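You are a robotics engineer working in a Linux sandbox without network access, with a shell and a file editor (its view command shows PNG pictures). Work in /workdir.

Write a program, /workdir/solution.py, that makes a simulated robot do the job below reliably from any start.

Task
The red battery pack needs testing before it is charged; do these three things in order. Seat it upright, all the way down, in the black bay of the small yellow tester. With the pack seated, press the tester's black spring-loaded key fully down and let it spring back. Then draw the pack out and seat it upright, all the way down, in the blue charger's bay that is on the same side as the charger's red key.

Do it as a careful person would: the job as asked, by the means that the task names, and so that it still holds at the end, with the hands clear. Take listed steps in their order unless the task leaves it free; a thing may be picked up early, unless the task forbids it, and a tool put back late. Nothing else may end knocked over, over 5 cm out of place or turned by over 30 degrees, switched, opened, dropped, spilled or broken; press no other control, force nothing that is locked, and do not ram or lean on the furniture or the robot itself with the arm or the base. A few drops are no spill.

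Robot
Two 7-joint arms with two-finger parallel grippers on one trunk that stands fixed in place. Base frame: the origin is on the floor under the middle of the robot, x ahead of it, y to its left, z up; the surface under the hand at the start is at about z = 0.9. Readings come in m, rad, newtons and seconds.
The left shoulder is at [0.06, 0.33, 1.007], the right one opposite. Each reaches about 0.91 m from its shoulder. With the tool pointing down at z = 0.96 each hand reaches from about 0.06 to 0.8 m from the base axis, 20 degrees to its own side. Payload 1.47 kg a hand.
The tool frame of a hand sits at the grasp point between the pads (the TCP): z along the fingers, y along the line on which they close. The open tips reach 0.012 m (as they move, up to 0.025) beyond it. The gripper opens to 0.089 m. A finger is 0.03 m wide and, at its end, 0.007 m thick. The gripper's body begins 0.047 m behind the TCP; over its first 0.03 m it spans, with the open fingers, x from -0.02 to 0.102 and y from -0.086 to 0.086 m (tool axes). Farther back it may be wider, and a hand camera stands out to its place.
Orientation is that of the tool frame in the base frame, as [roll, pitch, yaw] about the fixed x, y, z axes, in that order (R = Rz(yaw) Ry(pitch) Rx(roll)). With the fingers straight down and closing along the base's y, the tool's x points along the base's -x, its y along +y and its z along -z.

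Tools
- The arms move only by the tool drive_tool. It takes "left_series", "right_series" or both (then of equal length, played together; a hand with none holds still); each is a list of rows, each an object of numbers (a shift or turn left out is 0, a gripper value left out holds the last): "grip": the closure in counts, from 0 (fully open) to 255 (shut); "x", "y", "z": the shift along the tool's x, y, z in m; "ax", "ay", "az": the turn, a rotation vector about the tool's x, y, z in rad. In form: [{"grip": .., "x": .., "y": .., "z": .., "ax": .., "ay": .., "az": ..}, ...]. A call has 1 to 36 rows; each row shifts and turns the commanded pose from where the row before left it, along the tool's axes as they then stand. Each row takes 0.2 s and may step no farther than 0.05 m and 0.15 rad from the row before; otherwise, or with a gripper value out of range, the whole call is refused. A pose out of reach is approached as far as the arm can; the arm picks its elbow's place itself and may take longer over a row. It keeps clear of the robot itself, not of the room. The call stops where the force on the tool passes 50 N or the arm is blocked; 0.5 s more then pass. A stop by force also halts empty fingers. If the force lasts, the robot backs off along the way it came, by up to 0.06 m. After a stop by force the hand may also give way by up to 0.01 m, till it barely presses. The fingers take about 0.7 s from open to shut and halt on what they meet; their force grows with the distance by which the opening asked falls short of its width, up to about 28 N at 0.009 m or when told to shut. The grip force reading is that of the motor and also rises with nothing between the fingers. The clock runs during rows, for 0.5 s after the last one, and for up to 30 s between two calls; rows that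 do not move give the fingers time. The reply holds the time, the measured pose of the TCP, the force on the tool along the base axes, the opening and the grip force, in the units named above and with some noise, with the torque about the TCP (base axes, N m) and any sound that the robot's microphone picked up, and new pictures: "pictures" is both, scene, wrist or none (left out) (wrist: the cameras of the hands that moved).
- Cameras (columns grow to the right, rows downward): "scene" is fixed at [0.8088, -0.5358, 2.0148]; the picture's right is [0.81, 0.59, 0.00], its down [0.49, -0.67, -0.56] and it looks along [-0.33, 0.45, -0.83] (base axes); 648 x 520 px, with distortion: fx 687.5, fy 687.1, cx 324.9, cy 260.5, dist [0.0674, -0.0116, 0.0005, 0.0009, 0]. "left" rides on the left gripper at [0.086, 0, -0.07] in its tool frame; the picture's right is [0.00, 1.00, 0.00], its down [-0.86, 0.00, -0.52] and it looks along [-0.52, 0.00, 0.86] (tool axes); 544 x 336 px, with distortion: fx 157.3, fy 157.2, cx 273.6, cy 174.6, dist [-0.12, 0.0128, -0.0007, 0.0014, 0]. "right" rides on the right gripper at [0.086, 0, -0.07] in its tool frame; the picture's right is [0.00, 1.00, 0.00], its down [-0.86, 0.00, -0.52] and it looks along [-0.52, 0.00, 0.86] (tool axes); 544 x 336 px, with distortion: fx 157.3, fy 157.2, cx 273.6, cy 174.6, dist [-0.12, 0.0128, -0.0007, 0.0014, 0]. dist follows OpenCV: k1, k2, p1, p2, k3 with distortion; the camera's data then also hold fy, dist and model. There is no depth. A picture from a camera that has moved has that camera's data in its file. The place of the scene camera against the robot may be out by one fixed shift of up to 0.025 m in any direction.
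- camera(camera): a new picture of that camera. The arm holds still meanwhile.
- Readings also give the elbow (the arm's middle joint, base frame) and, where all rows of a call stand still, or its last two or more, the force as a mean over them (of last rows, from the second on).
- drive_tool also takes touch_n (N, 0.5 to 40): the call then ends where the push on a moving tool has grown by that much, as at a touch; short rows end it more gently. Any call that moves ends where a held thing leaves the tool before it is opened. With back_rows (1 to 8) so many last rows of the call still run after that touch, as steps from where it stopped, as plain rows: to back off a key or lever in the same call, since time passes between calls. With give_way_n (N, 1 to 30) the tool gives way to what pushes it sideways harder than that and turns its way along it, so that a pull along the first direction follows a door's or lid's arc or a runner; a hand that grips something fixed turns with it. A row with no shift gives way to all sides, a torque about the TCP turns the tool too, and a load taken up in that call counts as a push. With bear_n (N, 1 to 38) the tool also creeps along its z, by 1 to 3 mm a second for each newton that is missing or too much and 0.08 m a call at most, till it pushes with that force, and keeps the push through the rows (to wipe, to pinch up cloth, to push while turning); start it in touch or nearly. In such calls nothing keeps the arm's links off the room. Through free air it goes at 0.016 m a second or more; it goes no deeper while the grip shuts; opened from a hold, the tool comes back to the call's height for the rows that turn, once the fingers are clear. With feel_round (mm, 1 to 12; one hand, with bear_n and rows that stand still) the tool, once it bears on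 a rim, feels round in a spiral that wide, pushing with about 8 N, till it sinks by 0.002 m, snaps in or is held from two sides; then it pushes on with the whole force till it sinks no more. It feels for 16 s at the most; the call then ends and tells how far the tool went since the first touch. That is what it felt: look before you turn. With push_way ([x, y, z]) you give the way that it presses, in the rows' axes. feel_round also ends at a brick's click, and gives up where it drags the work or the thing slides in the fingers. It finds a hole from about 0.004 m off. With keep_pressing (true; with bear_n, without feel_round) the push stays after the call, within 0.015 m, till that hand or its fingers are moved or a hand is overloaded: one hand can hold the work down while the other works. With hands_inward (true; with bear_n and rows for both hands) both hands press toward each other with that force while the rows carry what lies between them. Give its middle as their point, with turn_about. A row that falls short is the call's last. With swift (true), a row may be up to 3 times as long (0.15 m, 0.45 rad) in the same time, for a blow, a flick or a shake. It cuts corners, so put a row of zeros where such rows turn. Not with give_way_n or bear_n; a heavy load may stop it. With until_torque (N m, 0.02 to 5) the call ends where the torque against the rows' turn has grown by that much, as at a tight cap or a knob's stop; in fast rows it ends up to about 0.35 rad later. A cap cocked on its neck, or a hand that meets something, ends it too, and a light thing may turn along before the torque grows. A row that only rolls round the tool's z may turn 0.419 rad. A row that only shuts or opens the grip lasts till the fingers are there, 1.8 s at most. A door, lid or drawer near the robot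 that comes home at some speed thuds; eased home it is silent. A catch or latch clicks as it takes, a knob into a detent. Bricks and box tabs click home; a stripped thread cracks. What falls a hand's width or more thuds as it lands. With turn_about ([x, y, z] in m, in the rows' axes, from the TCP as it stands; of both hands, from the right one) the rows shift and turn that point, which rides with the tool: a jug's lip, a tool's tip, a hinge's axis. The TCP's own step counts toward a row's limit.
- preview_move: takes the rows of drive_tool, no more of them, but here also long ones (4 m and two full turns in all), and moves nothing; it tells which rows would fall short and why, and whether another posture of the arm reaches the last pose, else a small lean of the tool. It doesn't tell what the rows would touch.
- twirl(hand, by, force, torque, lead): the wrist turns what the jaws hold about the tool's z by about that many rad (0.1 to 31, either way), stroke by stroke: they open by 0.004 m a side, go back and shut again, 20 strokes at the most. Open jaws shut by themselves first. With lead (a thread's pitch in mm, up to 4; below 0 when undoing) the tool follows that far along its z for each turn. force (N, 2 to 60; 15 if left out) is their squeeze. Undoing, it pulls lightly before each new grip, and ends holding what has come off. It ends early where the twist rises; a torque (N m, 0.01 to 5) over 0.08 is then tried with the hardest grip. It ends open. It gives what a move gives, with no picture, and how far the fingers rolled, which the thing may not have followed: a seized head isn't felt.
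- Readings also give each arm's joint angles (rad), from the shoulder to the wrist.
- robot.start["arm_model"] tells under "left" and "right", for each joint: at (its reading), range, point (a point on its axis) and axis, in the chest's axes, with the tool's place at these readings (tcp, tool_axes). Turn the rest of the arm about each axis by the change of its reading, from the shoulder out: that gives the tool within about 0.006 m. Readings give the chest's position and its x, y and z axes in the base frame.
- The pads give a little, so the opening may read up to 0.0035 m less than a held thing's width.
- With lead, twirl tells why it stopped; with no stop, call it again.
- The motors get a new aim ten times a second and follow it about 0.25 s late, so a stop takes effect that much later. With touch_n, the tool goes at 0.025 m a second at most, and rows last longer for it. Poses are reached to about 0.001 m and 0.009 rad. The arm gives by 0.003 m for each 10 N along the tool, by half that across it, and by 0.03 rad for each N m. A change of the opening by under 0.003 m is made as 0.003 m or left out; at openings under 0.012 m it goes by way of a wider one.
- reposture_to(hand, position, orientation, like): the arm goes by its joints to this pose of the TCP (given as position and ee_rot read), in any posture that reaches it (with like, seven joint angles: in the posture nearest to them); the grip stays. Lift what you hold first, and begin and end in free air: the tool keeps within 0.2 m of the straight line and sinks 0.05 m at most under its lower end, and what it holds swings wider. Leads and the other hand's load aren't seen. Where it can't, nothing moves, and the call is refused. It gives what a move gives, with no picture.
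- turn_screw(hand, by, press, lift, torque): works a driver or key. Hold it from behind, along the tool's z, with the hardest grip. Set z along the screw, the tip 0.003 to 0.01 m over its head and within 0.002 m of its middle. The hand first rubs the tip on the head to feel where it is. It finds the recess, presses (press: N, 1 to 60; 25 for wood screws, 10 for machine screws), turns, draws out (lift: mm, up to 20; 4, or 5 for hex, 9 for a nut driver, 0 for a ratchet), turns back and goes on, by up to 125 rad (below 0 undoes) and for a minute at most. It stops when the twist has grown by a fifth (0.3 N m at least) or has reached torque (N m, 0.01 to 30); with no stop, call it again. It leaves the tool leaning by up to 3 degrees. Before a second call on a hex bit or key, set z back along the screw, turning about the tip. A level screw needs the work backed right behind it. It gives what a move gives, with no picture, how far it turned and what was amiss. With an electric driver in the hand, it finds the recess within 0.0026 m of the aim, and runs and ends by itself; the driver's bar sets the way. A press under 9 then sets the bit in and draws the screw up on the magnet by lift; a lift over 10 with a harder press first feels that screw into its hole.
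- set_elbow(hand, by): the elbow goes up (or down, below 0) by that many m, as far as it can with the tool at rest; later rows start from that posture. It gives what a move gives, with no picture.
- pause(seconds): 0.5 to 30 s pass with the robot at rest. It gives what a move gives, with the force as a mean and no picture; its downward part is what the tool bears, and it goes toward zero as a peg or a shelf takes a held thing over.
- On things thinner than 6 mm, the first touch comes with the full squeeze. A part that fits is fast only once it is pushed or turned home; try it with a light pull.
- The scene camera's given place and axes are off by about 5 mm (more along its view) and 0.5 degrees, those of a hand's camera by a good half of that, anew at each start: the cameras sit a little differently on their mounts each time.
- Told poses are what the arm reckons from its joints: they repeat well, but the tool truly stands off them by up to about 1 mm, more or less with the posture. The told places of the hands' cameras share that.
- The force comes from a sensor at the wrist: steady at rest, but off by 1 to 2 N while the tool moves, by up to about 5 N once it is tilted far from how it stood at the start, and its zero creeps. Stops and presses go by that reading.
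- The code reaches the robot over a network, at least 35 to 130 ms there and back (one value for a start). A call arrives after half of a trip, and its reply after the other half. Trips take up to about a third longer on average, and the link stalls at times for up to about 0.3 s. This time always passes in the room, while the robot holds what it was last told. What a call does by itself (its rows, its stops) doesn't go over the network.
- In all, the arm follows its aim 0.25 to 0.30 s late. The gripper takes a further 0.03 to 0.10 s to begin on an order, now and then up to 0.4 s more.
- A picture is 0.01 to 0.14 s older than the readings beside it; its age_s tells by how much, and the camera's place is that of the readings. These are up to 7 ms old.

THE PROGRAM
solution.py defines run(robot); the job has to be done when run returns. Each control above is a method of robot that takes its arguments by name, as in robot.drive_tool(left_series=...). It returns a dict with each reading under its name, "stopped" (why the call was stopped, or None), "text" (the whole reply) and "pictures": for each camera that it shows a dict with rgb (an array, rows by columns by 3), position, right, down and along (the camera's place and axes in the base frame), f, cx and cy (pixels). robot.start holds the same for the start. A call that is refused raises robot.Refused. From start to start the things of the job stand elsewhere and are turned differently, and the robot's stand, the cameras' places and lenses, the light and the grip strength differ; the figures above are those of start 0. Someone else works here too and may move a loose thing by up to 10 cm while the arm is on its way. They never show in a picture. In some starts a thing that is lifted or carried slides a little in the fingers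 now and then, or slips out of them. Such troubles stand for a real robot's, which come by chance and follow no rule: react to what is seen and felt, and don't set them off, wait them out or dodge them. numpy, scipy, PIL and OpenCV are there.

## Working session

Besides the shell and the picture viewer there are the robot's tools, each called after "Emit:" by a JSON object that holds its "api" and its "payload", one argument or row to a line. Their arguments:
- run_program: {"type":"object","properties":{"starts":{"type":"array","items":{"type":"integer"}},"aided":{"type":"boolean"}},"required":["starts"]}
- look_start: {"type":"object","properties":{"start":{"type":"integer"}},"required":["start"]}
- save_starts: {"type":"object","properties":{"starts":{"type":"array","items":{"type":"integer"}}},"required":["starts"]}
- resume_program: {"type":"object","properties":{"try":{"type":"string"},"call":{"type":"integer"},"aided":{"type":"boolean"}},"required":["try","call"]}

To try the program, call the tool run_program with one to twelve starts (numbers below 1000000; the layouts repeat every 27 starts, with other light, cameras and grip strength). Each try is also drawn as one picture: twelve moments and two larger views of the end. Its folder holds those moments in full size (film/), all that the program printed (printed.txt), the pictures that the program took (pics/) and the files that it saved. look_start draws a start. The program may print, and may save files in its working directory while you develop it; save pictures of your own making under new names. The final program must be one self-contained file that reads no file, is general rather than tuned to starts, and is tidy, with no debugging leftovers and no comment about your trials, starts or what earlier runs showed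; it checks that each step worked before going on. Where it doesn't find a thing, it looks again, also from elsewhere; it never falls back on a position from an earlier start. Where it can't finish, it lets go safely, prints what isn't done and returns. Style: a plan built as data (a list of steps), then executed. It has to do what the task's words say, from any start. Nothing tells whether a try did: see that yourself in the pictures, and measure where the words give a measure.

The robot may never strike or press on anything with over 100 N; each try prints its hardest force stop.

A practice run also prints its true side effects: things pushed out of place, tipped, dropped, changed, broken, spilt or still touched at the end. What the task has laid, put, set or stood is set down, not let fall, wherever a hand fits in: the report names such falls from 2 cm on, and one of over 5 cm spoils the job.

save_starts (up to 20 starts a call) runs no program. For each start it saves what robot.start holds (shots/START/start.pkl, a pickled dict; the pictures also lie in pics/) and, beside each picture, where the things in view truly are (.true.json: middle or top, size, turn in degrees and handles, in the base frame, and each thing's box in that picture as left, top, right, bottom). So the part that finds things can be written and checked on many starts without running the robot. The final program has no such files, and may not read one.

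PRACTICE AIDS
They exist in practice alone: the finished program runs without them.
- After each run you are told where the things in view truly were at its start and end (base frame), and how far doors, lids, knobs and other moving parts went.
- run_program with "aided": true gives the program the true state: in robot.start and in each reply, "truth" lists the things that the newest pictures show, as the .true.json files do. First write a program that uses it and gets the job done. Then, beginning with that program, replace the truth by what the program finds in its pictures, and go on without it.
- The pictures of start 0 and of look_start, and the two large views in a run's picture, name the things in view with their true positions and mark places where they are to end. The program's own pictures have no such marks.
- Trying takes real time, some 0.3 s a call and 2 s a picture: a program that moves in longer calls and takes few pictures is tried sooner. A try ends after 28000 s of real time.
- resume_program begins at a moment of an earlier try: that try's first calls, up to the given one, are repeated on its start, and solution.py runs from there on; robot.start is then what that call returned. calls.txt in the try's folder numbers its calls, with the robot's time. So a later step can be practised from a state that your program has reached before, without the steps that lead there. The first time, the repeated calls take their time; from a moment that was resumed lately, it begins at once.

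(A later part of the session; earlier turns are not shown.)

```bash
cd /workdir && cat src/70_eyes.py src/80_worker.py src/90_plan.py
```

```text
# ---------------------------------------------------------------- keeping track of the things

SURE = 0.55            # the least agreement with the pictures at which a pose is believed
LIKELY = 0.35          # what will do for the first sight of a device, as nothing else has its colours
SEAT_SLACK = 9 * MM    # how far from its seat a seated pack may seem to be; one on the rim is twice as far


def seat_in(device, bay):
    """The pose of the pack when it is all the way down in this bay."""
    return device.pose @ frame(bay.centre + (bay.half[2] - BAY_DEPTH + PACK.half[2]) * UP)


class Eyes:
    """Takes pictures and keeps the poses of the cameras and the things in step with them."""

    def __init__(self, arms):
        self.arms = arms
        pictures = arms.robot.start["pictures"]
        self.cameras = {side: camera_of(pictures[side], side, arms.tool(side)) for side in SIDES}
        self.cameras["scene"] = camera_of(pictures["scene"])
        self.first_views = self.views_of(pictures)
        self.things, self.pads = {}, {}

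    def views_of(self, pictures):
        tools = {side: self.arms.tool(side) for side in SIDES}
        openings = {side: self.arms.opening(side) for side in SIDES}
        return [View(pictures[name], camera, tools, openings)
                for name, camera in self.cameras.items() if name in pictures]

    def look(self, side, scene=False):
        """The view of this hand's camera once the arm is at rest, and after it that of the scene camera."""
        reply = self.arms.play(side, [{}, {}], pictures="both" if scene else "wrist")
        return self.views_of({name: reply["pictures"][name] for name in [side] + ["scene"] * scene})

    def sightings(self, name, thing, views):
        others = [other for key, other in self.things.items() if key != name]
        return [Sighting(view, thing, others + ([] if thing.hand and thing.hand == view.camera.hand else view.hands))
                for view in views]

    def true_up_on_pads(self, view):
        """Fit a hand camera to the open pads in its view, if they show clearly."""
        side, before = view.camera.hand, view.camera.pose
        pads = Sighting(view, Thing(OPEN_PADS, frame(), hand=side), [Thing(PAD_BACKS, frame(), hand=side)])
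        if fit([pads], [view.camera], (14, 10, 6, 3, 2)) >= SURE:
            self.pads[side] = pads
        else:
            view.camera.pose = before

    def true_up_on_things(self, views):
        """Fit the cameras and the things together; the scene camera is first aimed at the things."""
        def all_sightings(some):
            return [sighting for name, thing in self.things.items() for sighting in self.sightings(name, thing, some)]

        scenes = [view for view in views if not view.camera.hand]
        aim_scene_camera(scenes[0], self.things.values())
        fit(all_sightings(scenes), [self.cameras["scene"]], (4, 3, 2))
        fit([*self.pads.values(), *all_sightings(views)], [*self.cameras.values(), *self.things.values()], (3, 2, 2))

    def seats(self):
        return [seat_in(self.things[name], bay) for name, bays in (("tester", [TESTER_BAY]), ("charger", CHARGER_BAYS))
                if name in self.things for bay in bays]

    def search(self, name, views):
        """Find the thing anywhere on the bench; whether it was."""
        if name == "pack":
            trials = [Thing([PACK], pose) for pose in likely_poses(name, views, 12) + self.seats()]
        else:
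            trials = [Thing(SHAPES[name], pose, RESTING) for pose in likely_poses(name, views, 5)]
        scores = [fit(self.sightings(name, trial, views), [trial], (5, 4, 3, 2)) * (trial.lowest() > BENCH_Z - 8 * MM)
                  for trial in trials]
        if max(scores, default=0) < (SURE if name == "pack" else LIKELY):
            return False
        self.things[name] = trials[int(np.argmax(scores))]
        if name == "pack":
            self.assume_pack(self.things[name].pose)
            self.track(name, views)
        return True

    def assume_pack(self, pose):
        """Take the free pack to be about there; if that is on end on the bench or in a bay, it stands true."""
        end = np.diag([1.0, np.sign(pose[2, 2]), np.sign(pose[2, 2]), 1.0])
        levels = [BENCH_Z + PACK.half[2]] + [seat[2, 3] for seat in self.seats() if distance(seat, pose) < SEAT_SLACK]
        if abs(pose[2, 2]) > np.cos(9 * DEG) and abs(pose[2, 3] - levels[-1]) < 6 * MM:
            upright = standing([*pose[:2, 3], levels[-1]], heading_of(pose @ end))
            self.things["pack"] = Thing([PACK], upright @ end, RESTING)
        else:
            self.things["pack"] = Thing([PACK], pose, (5, 5, 5, 3, 3, 3))

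    def track(self, name, views):
        """Refine the pose of a thing that is still about where it was; whether it is."""
        thing = self.things[name]
        before = thing.pose
        if fit(self.sightings(name, thing, views), [thing], (6, 4, 3, 2)) < SURE:
            thing.pose = before
            return False
        return True

    def track_held(self, views):
        """Find how the pack now lies between the pads, where it may have slid down; whether it shows clearly."""
        pack = self.things["pack"]
        down = -views[0].tools[pack.hand][2, :3]
        trials = [Thing([PACK], pack.guess, pack.spread / np.repeat([MM, DEG], 3), pack.hand) for _ in range(4)]
        scores = []
        for index, trial in enumerate(trials):
            trial.pose = shifted(pack.guess, 8 * MM * index * down)
            scores.append(fit(self.sightings("pack", trial, views), [trial], (6, 4, 3, 2)) - 0.02 * index)
        if max(scores) >= 0.45:
            pack.pose = trials[int(np.argmax(scores))].pose
        return max(scores) >= 0.45
# ---------------------------------------------------------------- the skills

TRAVEL_Z = 1.065   # the TCP crosses the bench no lower than this
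CARRY_Z = 1.005    # and what it holds no lower than this
LOOK_Z = 1.01      # the TCP's height for a close look with the fingers straight down
SURVEY_PLACES = ((0.48, 0.15, 1.12), (0.38, 0.22, 1.14), (0.58, 0.12, 1.15))
PARKING_PLACE = (0.30, 0.42, 1.18)
SEATING_TILTS = (25, 35, 46, 54)
PROBES = ((0, 0), (0, 0), (2.2, 0), (-2.2, 0), (4.4, 0), (-4.4, 0), (0, 2), (0, -2))   # mm, to find a missed bay
PAD_CORNER = np.array([-13.5, 0, 25]) * MM   # the point of the shut fingers that presses the key
KEY_FORCE = 9.0                              # N, well over what the key's spring takes


class Worker:
    """The skills that the plan is made of."""

    def __init__(self, robot):
        self.arms = Arms(robot)
        self.eyes = Eyes(self.arms)
        self.things = self.eyes.things
        self.side = "left"
        self.bays = {"tester": TESTER_BAY}
        self.views = []           # those that show the bench as it now is
        self.trued_up = False

    # -- getting about

    def holding(self):
        return "pack" in self.things and self.things["pack"].hand is not None

    def level(self):
        """The height at which the working hand clears everything, with what it holds."""
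        if not self.holding():
            return TRAVEL_Z
        return max(TRAVEL_Z, CARRY_Z + np.linalg.norm(apply(self.things["pack"].pose, PACK.vertices), axis=1).max())

    def reaches(self, *poses):
        return self.arms.route(self.side, self.level(), poses[0], poses) is not None

    def fly(self, goal, *then):
        self.arms.fly(self.side, self.level(), goal, then)

    def rise(self):
        self.arms.move(self.side, at_least(self.arms.tool(self.side), self.level()))

    def withdraw(self, side, place, tilt):
        """Take an empty hand to a place on its own side, if need be by a change of posture."""
        goal = frame(np.array(place) * (1, SIDES[side], 1), tool_axes(0, tilt))
        if distance(self.arms.tool(side), goal) < 10 * MM:
            return
        try:
            self.arms.fly(side, TRAVEL_Z + 40 * MM, goal)
        except Setback:
            self.arms.move(side, at_least(self.arms.tool(side), TRAVEL_Z + 0.1))
            self.arms.reposture(side, at_least(goal, TRAVEL_Z + 0.1))

    def use(self, side):
        """Make this the working hand, with the other out of its way."""
        self.side = side
        self.withdraw(next(other for other in SIDES if other != side), PARKING_PLACE, 0)

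    def sides_for(self, *poses):
        return sorted(SIDES, key=lambda side: -SIDES[side] * sum(pose[1, 3] for pose in poses))

    # -- looking

    def survey(self):
        """Find the tester, the charger and the pack, from other places too where one doesn't show."""
        self.things.clear()
        self.views = [] if self.trued_up else self.eyes.first_views[:]
        for place in SURVEY_PLACES:
            order = sorted(SIDES, key=lambda side: side != self.side)
            for side in order:
                self.withdraw(side, place, 30 * DEG)
                self.arms.grip(side, FULLY_OPEN)
            fresh = self.eyes.look(order[0]) + self.eyes.look(order[1], scene=True)
            self.views += fresh
            for view in fresh[:2]:
                if view.camera.hand not in self.eyes.pads:
                    self.eyes.true_up_on_pads(view)
            if len(self.eyes.pads) < len(SIDES) and place != SURVEY_PLACES[-1]:
                continue
            views = [view for view in self.views if self.trued_up or view.camera.hand]
            if all([name in self.things or self.eyes.search(name, views) for name in ("tester", "charger", "pack")]):
                self.bays["charger"] = self.bays.get("charger") or red_key_bay(views, self.things["charger"])
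                if self.bays["charger"]:
                    if not self.trued_up:
                        self.eyes.true_up_on_things(self.views)
                        self.trued_up = True
                    return
        missing = [name for name in SHAPES if name not in self.things]
        raise Setback(f"the {missing[0]} is not to be seen" if missing else "the charger's red key is not to be seen")

    def look_at(self, name, scene=False):
        """Take a new look at a free thing, which has to be about where it was."""
        views = self.eyes.look(self.side, scene)
        if not self.eyes.track(name, views):
            raise Setback(f"the {name} is no longer where it was")
        return views

    def study_pack(self):
        """Look at the pack's label from close by, to learn its top and its poles."""
        pose = self.things["pack"].pose
        faces = sorted((pose[:3, 0], -pose[:3, 0]), key=lambda normal: -normal @ (0.3, 0, 1))
        top = max(LOOK_Z, apply(pose, PACK.vertices)[:, 2].max() + 45 * MM)
        for tilt, normal in itertools.product((0, 30 * DEG), faces):
            heading = np.arctan2(normal[1], normal[0] + 0.1)
            goal = frame([*pose[:2, 3], top], tool_axes(heading, tilt))
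            if normal[2] > -0.5 and self.reaches(goal):
                self.fly(goal, goal)
                self.arms.feel(self.side, goal)
                views = self.eyes.look(self.side, scene=True)
                self.views += views
                if not self.things["pack"].spread[2] < MM:
                    self.eyes.search("pack", self.views)
                if not self.eyes.track("pack", views[:1]):
                    raise Setback("the pack is no longer where it was")
                pose = read_label(views[0], self.things["pack"].pose)
                if pose is not None:
                    self.eyes.assume_pack(pose)
                    return
                pose = self.things["pack"].pose
        raise Setback("the pack's label can't be read")

    def seat_of(self, name):
        return seat_in(self.things[name], self.bays[name])

    def is_seated(self, name):
        pack, seat = self.things["pack"], self.seat_of(name)
        return not pack.hand and distance(pack.pose, seat) < SEAT_SLACK and abs(pack.pose[2, 2]) > np.cos(5 * DEG)

    # -- handling the pack

    def has_room(self, tool, opening, heights):
        things = [thing for thing in self.things.values() if not thing.hand]
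        return clearance(hand_points(tool, opening), things, heights) > 2 * MM

    def can_take(self, grasp, heights):
        tool = self.things["pack"].pose @ grasp.tool
        return self.has_room(tool, grasp.width + 2 * FINGER_ROOM, heights) and self.reaches(at_least(tool, TRAVEL_Z), tool)

    def take(self, grasp):
        """Grip the pack and lift it clear."""
        def tool():
            return self.things["pack"].pose @ grasp.tool

        self.fly(tool(), tool())
        self.arms.grip(self.side, grasp.width + 2 * FINGER_ROOM)
        self.look_at("pack")
        self.arms.move(self.side, at_least(tool(), self.arms.tool(self.side)[2, 3]))
        self.arms.feel(self.side, tool())
        if distance(self.arms.tool(self.side), tool()) > 7 * MM:
            raise Setback("the fingers met something on the way down to the pack")
        self.look_at("pack")
        self.arms.settle(self.side, at_least(tool(), self.arms.tool(self.side)[2, 3] - 2 * MM))
        self.arms.grip(self.side, 0)
        if abs(self.arms.opening(self.side) - grasp.width) > 4 * MM:
            self.arms.grip(self.side, grasp.width + 2 * FINGER_ROOM)
            raise Setback("the fingers did not close on the pack")
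        self.things["pack"] = held_pack(self.side, inverse(self.arms.tool(self.side)) @ self.things["pack"].pose)
        self.rise()
        self.look_at_hold()

    def look_at_hold(self, scene=False):
        """Check that the pack is still in the hand, and see how it lies there."""
        views = self.eyes.look(self.side, scene)
        if self.arms.opening(self.side) < 12 * MM:
            raise Setback("the pack has slipped out")
        self.eyes.track_held(views)
        return views

    def release(self):
        pose = self.arms.tool(self.side) @ self.things["pack"].pose
        self.arms.grip(self.side, self.arms.opening(self.side) + 2 * FINGER_ROOM)
        self.eyes.assume_pack(pose)
        self.rise()

    def set_down(self):
        """Put the held pack on a bare spot of the bench, upright if the grasp allows it."""
        self.rise()
        views = self.views + self.look_at_hold(scene=True)
        heights = clutter_heights(views, [thing for thing in self.things.values() if not thing.hand])
        in_tool = self.things["pack"].pose
        spots = bare_spots(views, self.arms.tool(self.side)[:3, 3] * (0.8, 1, 1) + (0, 0.05 * SIDES[self.side], 0))
        for attitude, spot in itertools.product(resting_attitudes(inverse(in_tool)), spots[:24:3]):
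            poses = [standing(spot + half_size(attitude)[2] * UP, heading * DEG) @ inverse(attitude)
                     for heading in range(0, 360, 45)]
            for pose in sorted(poses, key=lambda p: -min(p[0, 0], (p @ inverse(in_tool))[0, 2] + 0.3)):
                tool = pose @ inverse(in_tool)
                if (self.has_room(tool, self.arms.opening(self.side) + 2 * FINGER_ROOM, heights)
                        and self.reaches(at_least(tool, self.level()), tool)):
                    self.fly(tool, tool)
                    self.look_at_hold()
                    if not self.arms.feel(self.side, raised(tool, 8 * MM)):
                        self.arms.feel(self.side, raised(tool, -10 * MM), stride=2 * MM)
                    self.release()
                    return
        raise Setback("there is no spot within reach for the pack")

    def fetch(self, name):
        """Take the pack so that it can go into this device's bay. A fallen or ill-placed pack is first stood well."""
        sides = self.sides_for(self.things["pack"].pose, self.seat_of(name))
        if self.is_seated("tester"):
            self.eyes.assume_pack(self.seat_of("tester"))
        else:
            self.use(sides[0])
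            self.study_pack()
        heights = clutter_heights(self.views, self.things.values())
        if lean_of(self.things["pack"].pose) < 20 * DEG:
            for side in sides:
                self.use(side)
                for grasp in (grasp_of(frame(), tilt * DEG) for tilt in SEATING_TILTS):
                    seated = self.seat_of(name) @ grasp.tool
                    farthest = shifted(at_least(seated, TRAVEL_Z + 20 * MM), (10 * MM, 0, 0))
                    if self.reaches(farthest, seated) and self.can_take(grasp, heights):
                        self.take(grasp)
                        return
        grasps = rescue_grasps(self.things["pack"].pose)
        for side in self.sides_for(self.things["pack"].pose):
            self.use(side)
            for grasp in grasps:
                if self.can_take(grasp, heights):
                    self.take(grasp)
                    self.set_down()
                    raise Setback("the pack had to be stood up anew")
        raise Setback("the hands can't get at the pack")

    def insert(self, name):
        """Lower the held pack into the device's bay till it meets the floor."""
        def tool(height, aside=(0, 0)):
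            return self.seat_of(name) @ frame([*np.array(aside) * MM, height]) @ inverse(self.things["pack"].pose)

        def height():
            return (self.arms.tool(self.side) @ self.things["pack"].pose)[2, 3] - self.seat_of(name)[2, 3]

        def look():
            views = self.look_at_hold(scene=True)
            if not (self.eyes.track(name, views[:1]) or self.eyes.search(name, views)):
                raise Setback(f"the {name} is no longer to be seen")

        for aside in ((-60, 0), (0, 0), (0, 0), (0, 0)):
            self.fly(tool(0, aside), tool(0) if aside == (0, 0) else at_least(tool(0), self.level()))
            look()
            if np.linalg.norm((self.arms.tool(self.side) - tool(0))[:2, 3]) < 8 * MM:
                break
        foot = apply(self.things["pack"].pose, -PACK.half[2] * UP)
        self.arms.feel(self.side, tool(BAY_DEPTH + 12 * MM))
        for aside in PROBES:
            if height() < BAY_DEPTH + 8 * MM:
                self.arms.move(self.side, raised(self.arms.tool(self.side), BAY_DEPTH + 10 * MM - height()))
            look()
            above = tool(BAY_DEPTH + 5 * MM, aside)
            if self.arms.feel(self.side, above, stride=2 * MM) or self.arms.settle(self.side, above, foot):
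                continue
            for touch in (3.5, 7.0):
                met = self.arms.feel(self.side, raised(self.arms.tool(self.side), -height() - 8 * MM), touch, 2 * MM)
                if height() < 3 * MM and met:
                    return
                if height() > BAY_DEPTH - 3 * MM:
                    break
        raise Setback(f"the pack does not go down in the {name}'s bay")

    def check_seated(self, name):
        """Look from above whether the free pack stands upright and all the way down in the device's bay."""
        views = self.look_at(name)
        self.things["pack"] = Thing([PACK], self.seat_of(name), (5, 5, 3, 1, 1, 5))
        if not (self.eyes.track("pack", views) and self.is_seated(name)):
            raise Setback(f"the pack is not seated in the {name}")

    # -- the steps

    def seat(self, name):
        if not self.is_seated(name):
            self.fetch(name)
            self.insert(name)
            self.release()
            self.check_seated(name)

    def press_key(self):
        """Press the tester's key with a corner of the shut fingers till it clicks and stops, and let it up."""
        def tool(heading, tilt):
            top = TESTER_KEY.centre + TESTER_KEY.half[2] * UP
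            return self.things["tester"].pose @ frame(top, tool_axes(heading * DEG, tilt * DEG)) @ frame(-PAD_CORNER)

        self.seat("tester")
        for side, way in itertools.product(self.sides_for(self.seat_of("tester"), self.arms.tool(self.side)),
                                           ((-15, 30), (-15, 45), (90, 30))):
            self.use(side)
            if self.reaches(at_least(tool(*way), TRAVEL_Z), tool(*way)):
                break
        self.fly(tool(*way), tool(*way))
        self.arms.grip(self.side, 0)
        self.check_seated("tester")
        above = raised(tool(*way), 6 * MM)
        self.arms.move(self.side, at_least(above, self.arms.tool(self.side)[2, 3]))
        if self.arms.feel(self.side, above) or self.arms.settle(self.side, above, PAD_CORNER):
            raise Setback("the fingers met something on the way down to the key")
        rest = self.arms.push(self.side)
        sounds = [self.arms.move(self.side, raised(above, -16 * MM), 2 * MM, touch_n=5).get("heard")]
        for _ in range(6):
            if self.arms.push(self.side) - rest < KEY_FORCE:
                sounds.append(self.arms.move(self.side, raised(self.arms.tool(self.side), -3 * MM), 1.5 * MM).get("heard"))
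        down = "click" in str(sounds) and self.arms.push(self.side) - rest >= KEY_FORCE
        self.arms.move(self.side, raised(self.arms.tool(self.side), 20 * MM), 4 * MM)
        self.rise()
        if not down:
            raise Setback("the key did not go fully down")
        self.check_seated("tester")

    def clear_hands(self):
        """Set down what is held, and take the working hand up and away."""
        self.arms.play(self.side, [{}])
        if self.holding() and self.arms.opening(self.side) > 12 * MM:
            self.set_down()
        self.things.pop("pack", None)
        self.rise()
        self.withdraw(self.side, SURVEY_PLACES[0], 30 * DEG)
# ---------------------------------------------------------------- the plan

Step = namedtuple("Step", "words skill arguments")

PLAN = [
    Step("find the pack, the tester and the charger", Worker.survey, ()),
    Step("seat the pack in the tester", Worker.seat, ("tester",)),
    Step("press the tester's key", Worker.press_key, ()),
    Step("seat the pack in the charger, on the side of its red key", Worker.seat, ("charger",)),
    Step("clear the hands", Worker.clear_hands, ()),
]
ATTEMPTS = 10


def carry_out(step, worker, robot):
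    """Do the step; after a setback clear the hands, look again and begin it anew. Whether it was done."""
    for attempt in range(ATTEMPTS):
        try:
            if attempt:
                worker.clear_hands()
                worker.survey()
            step.skill(worker, *step.arguments)
            return True
        except (Setback, robot.Refused) as setback:
            print(f"Setback ({step.words}): {setback}")
    return False


def run(robot):
    worker = Worker(robot)
    for index, step in enumerate(PLAN):
        if not carry_out(step, worker, robot):
            worker.clear_hands()
            print("Not done: " + "; ".join(left.words for left in PLAN[index:]))
            return
    print("Done: the pack is tested and seated in the charger.")
```

```bash
cd /workdir && for f in dev/tail.py dev/drop.py dev/n.sh dev/lib.py dev/lib2.py dev/u7.py dev/u6.py dev/slides.py; do echo "=== $f"; cat $f; done
```

```text
=== dev/tail.py


# ---- development recorder (not part of the final program)
import pickle as _pickle, time as _time, traceback as _tb, sys as _sys
_TEST = globals().get('_TEST', {})
class _Rec:
    def __init__(s, robot):
        s.r, s.start, s.Refused, s.log = robot, robot.start, robot.Refused, [('start', {}, robot.start, '')]
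        s.f = open('notes.txt', 'w'); s.worker = None; s.t = 0
    def note(s, *a): print(f'[{len(s.log)} {s.t}]', *a, file=s.f, flush=True)
    def __getattr__(s, name):
        def call(**kw):
            fr = _sys._getframe(1); names = []
            while fr: names.append(fr.f_code.co_name); fr = fr.f_back
            where = '>'.join(n for n in names[:names.index('carry_out') if 'carry_out' in names else 4][::-1] if n not in ('play', '<genexpr>', '<listcomp>'))
            if _TEST.get('hook'): kw = _TEST['hook'](s, name, where, kw) or kw
            try: rep = getattr(s.r, name)(**kw)
            except s.Refused as e:
                s.log.append((name, kw, str(e), where)); s.note(where, 'REFUSED', e); raise
            s.log.append((name, kw, rep, where)); s.t = rep.get('time', s.t)
            if name == 'preview_move':
                if 'short' in rep['text']: s.note(where, rep['text'][:170])
            else:
                h = 'left' if 'left_series' in kw or kw.get('hand') == 'left' else 'right'
                s.note(where, h[0], np.round(np.array(rep[h + '_position']) * 1000, 1), 'F', rep[h + '_contact_force'], 'w', rep[h + '_gripper_width'], 'q7', rep[h + '_joint angles'][6], rep.get('heard') or '', (rep['stopped'] or '')[:70])
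            return rep
        return call
_run, _fit = run, fit
def run(robot):
    rec = _Rec(robot)
    def spy(name):
        f = getattr(Eyes, name)
        def g(self, *a):
            rec.worker = self; del best[:]
            out = f(self, *a); n = a[0] if isinstance(a[0], str) else 'pack'; t = self.things.get(n)
            if t is not None:
                p = self.arms.tool(t.hand) @ t.pose if t.hand else t.pose
                tr = [x for x in rec.log[-1][2].get('truth', []) if x['name'] == 'battery pack' and np.linalg.norm(np.array(x['centre']) - p[:3, 3]) < 0.04] if n == 'pack' else []
                rec.note('   ', name, n, out, np.round(sorted(best)[::-1][:3], 2), np.round(p[:3, 3] * 1000, 1), round(heading_of(p) / DEG, 1), 'lean', round(lean_of(p) / DEG, 1), 'slid ' + str(np.round(step_between(t.guess, t.pose)[[0, 2, 4]] / [MM, MM, DEG], 1)) if t.hand else '', *[('TRUE', x['centre'], x['yaw'], x['tilt']) for x in tr])
            else: rec.note('   ', name, n, out, np.round(sorted(best)[::-1][:3], 2))
            return out
        setattr(Eyes, name, g)
    best = []
    def fit2(*a): best.append(_fit(*a)); return best[-1]
    globals()['fit'] = fit2
    for n in ('search', 'track', 'track_held'): spy(n)
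    try: _run(rec)
    except Exception: rec.note(_tb.format_exc()); print('CRASH', _tb.format_exc()[-400:])
    finally: _pickle.dump(rec.log, open('log2.pkl', 'wb'))
=== dev/drop.py

def _hook(rec, name, where, kw):
    st = _TEST.setdefault('st', {})
    if not st:
        rng = np.random.default_rng(int(abs(sum(rec.start['left_position']) + rec.start['right_position'][0]) * 1e5) + int(rec.start['pictures']['scene']['position'][0]*1e5))
        st.update(n=int(rng.choice([1, 1, 2, 3, 3, 4])), u=rng.random(), seen=0)
    if name == 'drive_tool' and where.endswith('insert>fly>fly'):
        st['seen'] += 1
        if st['seen'] == st['n']:
            key = next(k for k in kw if k.endswith('series')); rows = [dict(r) for r in kw[key]]
            k = int(st['u'] * len(rows)); rows = (rows[:k + 2] + [{}, {}])[:k + 3] + [{} for _ in range(5)]
            rows[k]['grip'] = 110; rows[k + 3]['grip'] = 255
            rec.note('DROP', st, k); print('practice drop', st['n'], round(st['u'], 2))
            return {**kw, key: rows[:36]}
_TEST = {'hook': _hook}
=== dev/n.sh
#!/bin/bash
# n.sh run from to : condensed notes between call numbers
awk -v a=$2 -v b=$3 '{n=substr($1,2)+0} n>=a && n<=b' /workdir/runs/$1/notes.txt | grep -v "settle>\|look r\|look l\|withdraw>fly\|survey>grip\|search tester\|search charger\|clear_hands [lr]\|clear_hands>rise" | sed 's/seat>//; s/fetch>//; s/ hand would fall short//; s/; another posture.*//; s/the force on the tool changed.*/touch/; s/stopped in row/row/; s/ F \[[^,]*,[^,]*, \([^]]*\)\]/ Fz \1/; s/  */ /g; s/.TRUE., //' | cut -c1-170
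=== dev/lib.py
import glob,sys,time
for _f in sorted(glob.glob('/workdir/src/*.py')): exec(compile(open(_f).read(),_f,'exec'))
from data import *
np.set_printoptions(precision=2,suppress=True,linewidth=200)
SC=np.repeat([MM,DEG],3)
def tool(r,h): return frame(r[h+'_position'],Rotation.from_euler('xyz',r[h+'_ee_rot']).as_matrix())
def mkview(cams,r,c):
    v=View(r['pictures'][c],cams[c],{h:tool(r,h) for h in('left','right')},{h:r[h+'_gripper_width'] for h in('left','right')}); v.name=c; return v
def mkcams(r): return {c:camera_of(r['pictures'][c],*((c,tool(r,c)) if c!='scene' else ())) for c in('left','right','scene')}
def true_poses(k):
    def dev(t,off):
        hd=(t['yaw']+90)*DEG; p=np.array(t['top'])-turn(hd*UP)@off; p[2]=0.9; return standing(p,hd)
    t=k['red']
    return {'tester':dev(k['tester bay'],[.014,.012,0]),'charger':dev(k['charger right bay'],[.008,-.026,0]),'pack':standing(t['centre'],(t['yaw']+90)*DEG)}
def true_things(k): return {n:Thing(SHAPES[n],p,RESTING) for n,p in true_poses(k).items()}
def draw(v,things,box=None,scale=4,E=(),gamma=0.7):
    im=cv2.resize((255*(v.rgb[:,:,::-1]/255)**gamma).astype(np.uint8),None,fx=scale,fy=scale,interpolation=cv2.INTER_CUBIC); allp=[]
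    for t in things:
        for b in t.blocks:
            if not b.colour: continue
            pts,px,n=v.outline(b,v.place(t))
            for q in px:
                if np.isfinite(q).all(): cv2.circle(im,tuple(((q+.5)*scale).astype(int)),1,(255,255,255),-1); allp.append(q)
    for e in E:
        for q in e.pixels: cv2.circle(im,tuple(((q+.5)*scale).astype(int)),1,(0,255,0),-1)
    if box:
        box=np.array([box,box]) if np.isscalar(box) else np.array(box)
        c=np.mean(allp,0) if allp else np.array([270,170]); x,y=np.clip(c-box/2,0,np.array(v.rgb.shape[1::-1])-box).astype(int)
        im=im[y*scale:(y+box[1])*scale,x*scale:(x+box[0])*scale]
    return np.ascontiguousarray(im)
def label(im,t): cv2.putText(im,str(t),(3,14),0,0.5,(0,255,255),1); return im
def sheet(ims,cols,path='/workdir/dev/t.png'):
    H=max(i.shape[0] for i in ims);W=max(i.shape[1] for i in ims)
    ims=[cv2.copyMakeBorder(i,0,H-i.shape[0],0,W-i.shape[1],0) for i in ims]
    while len(ims)%cols: ims.append(ims[0]*0)
    cv2.imwrite(path,np.vstack([np.hstack(ims[k:k+cols]) for k in range(0,len(ims),cols)]))
=== dev/lib2.py
from lib import *
import pickle
def load2(run):
    log=pickle.load(open(run+'/log2.pkl','rb')); out=[]; known={}; blue=None
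    for name,kw,r,where in log:
        if not isinstance(r,dict) or name=='preview_move': continue
        for t in r.get('truth',[]):
            if t['name']=='tester bay' and blue is None: blue=np.array(t['top'])+[-0.179,-0.232,-0.005]
        for t in r.get('truth',[]):
            n=t['name']
            if n=='battery pack' and blue is not None: n='blue' if np.linalg.norm(np.array(t['centre'])-blue)<0.01 else 'red'
            known[n]=t
        out.append((where,r,dict(known)))
    return out
def setup(L):
    cams=mkcams(L[0][1]); S=[(w,r,k) for w,r,k in L if w=='survey>look'][:2]
    views=[]
    for w,r,k in S:
        for c in r['pictures']:
            v=mkview(cams,r,c); views.append(v)
            if c!='scene': fit([Sighting(v,Thing(OPEN_PADS,frame(),hand=c),[Thing(PAD_BACKS,frame(),hand=c)])],[v.camera],(14,10,6,3,2))
    return cams,views,S[-1][2]
RUNS2=sorted(glob.glob('/workdir/runs/00[89]_*')+glob.glob('/workdir/runs/0[1-9]*'))
=== dev/u7.py
from lib2 import *
ims=[]
for a in sys.argv[1:]:
    run,*ns=a.split(':'); log=pickle.load(open(f'../runs/{run}/log2.pkl','rb'))
    for n in ns:
        r=log[int(n)-1][2]; c=[c for c in r['pictures'] if c!='scene'][0]; p=r['pictures'][c]
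        im=(255*(np.asarray(p['rgb'])[40:260,140:400,::-1]/255)**.8).astype(np.uint8); m=colour_maps(np.asarray(p['rgb'],np.float32))['red'][40:260,140:400]
        im=cv2.resize(im,None,fx=1.5,fy=1.5,interpolation=cv2.INTER_CUBIC); cs,_=cv2.findContours((cv2.resize(m,None,fx=1.5,fy=1.5)>.5).astype(np.uint8),cv2.RETR_LIST,cv2.CHAIN_APPROX_NONE); cv2.drawContours(im,cs,-1,(0,255,0),1)
        ims.append(label(im,run[4:]+' '+n))
sheet(ims,3)
=== dev/u6.py
from lib2 import *
ims=[]
for run in ('009_start2','009_start7','009_start9'):
    L=load2('../runs/'+run); cams,views,k=setup(L); T=true_things(k)
    aim_scene_camera([v for v in views if v.name=='scene'][0],T.values())
    V=views+[mkview(cams,L[0][1],c) for c in cams]+[mkview(cams,r,c) for w,r,_ in L[:20] if 'study_pack>look' in w for c in r['pictures']]
    clear=np.zeros(GRID_SHAPE[:2],bool)
    for view in V:
        bare = cv2.erode(cv2.medianBlur(np.maximum(view.maps["bench"], view.maps["mat"]), 5), np.ones((2, 2)))
        clear |= sample(bare, view.project(GRID[:,:,0])) > 0.5
    print(run,T['tester'].pose[:2,3],clear.mean(1)[:30].round(2))
    t=time.time(); H=clutter_heights(V,T.values()); print(time.time()-t)
    print([round(clearance(hand_points(T['pack'].pose@grasp_of(frame(),t*DEG).tool,0.049),T.values(),H)*1000,1) for t in SEATING_TILTS])
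    im=cv2.applyColorMap(((H-0.9)/0.12*255).astype(np.uint8)[::-1,::-1],cv2.COLORMAP_JET); im2=np.dstack([clear[::-1,::-1]*255]*3).astype(np.uint8)
    ims+=[cv2.resize(i,None,fx=2,fy=2,interpolation=0) for i in(im,im2)]
sheet(ims,2)
=== dev/slides.py
import sys,glob,re
for run in sorted(sum([glob.glob('/workdir/runs/'+p+'*') for p in sys.argv[1:]],[])):
    out=[]
    for l in open(run+'/notes.txt'):
        if 'take>grip' in l and float(re.search(r' w ([\d.]+)',l)[1])<0.04: out.append('|')
        if 'left the tool' in l: out.append('OUT(%s %s)'%(l.split()[2].split('>')[-2],re.search(r'row (\d+)',l)[1]))
        if 'DROP' in l: out.append('drop')
        m=re.search(r'slid \[(.*?)\]',l)
        if m:
            v=[float(x) for x in m[1].split()]; s=round((v[0]**2+v[1]**2)**.5)
            if not out or not out[-1].isdigit() or abs(int(out[-1])-s)>2: out.append(str(s))
    print(run.split('/')[-1],' '.join(out))
```

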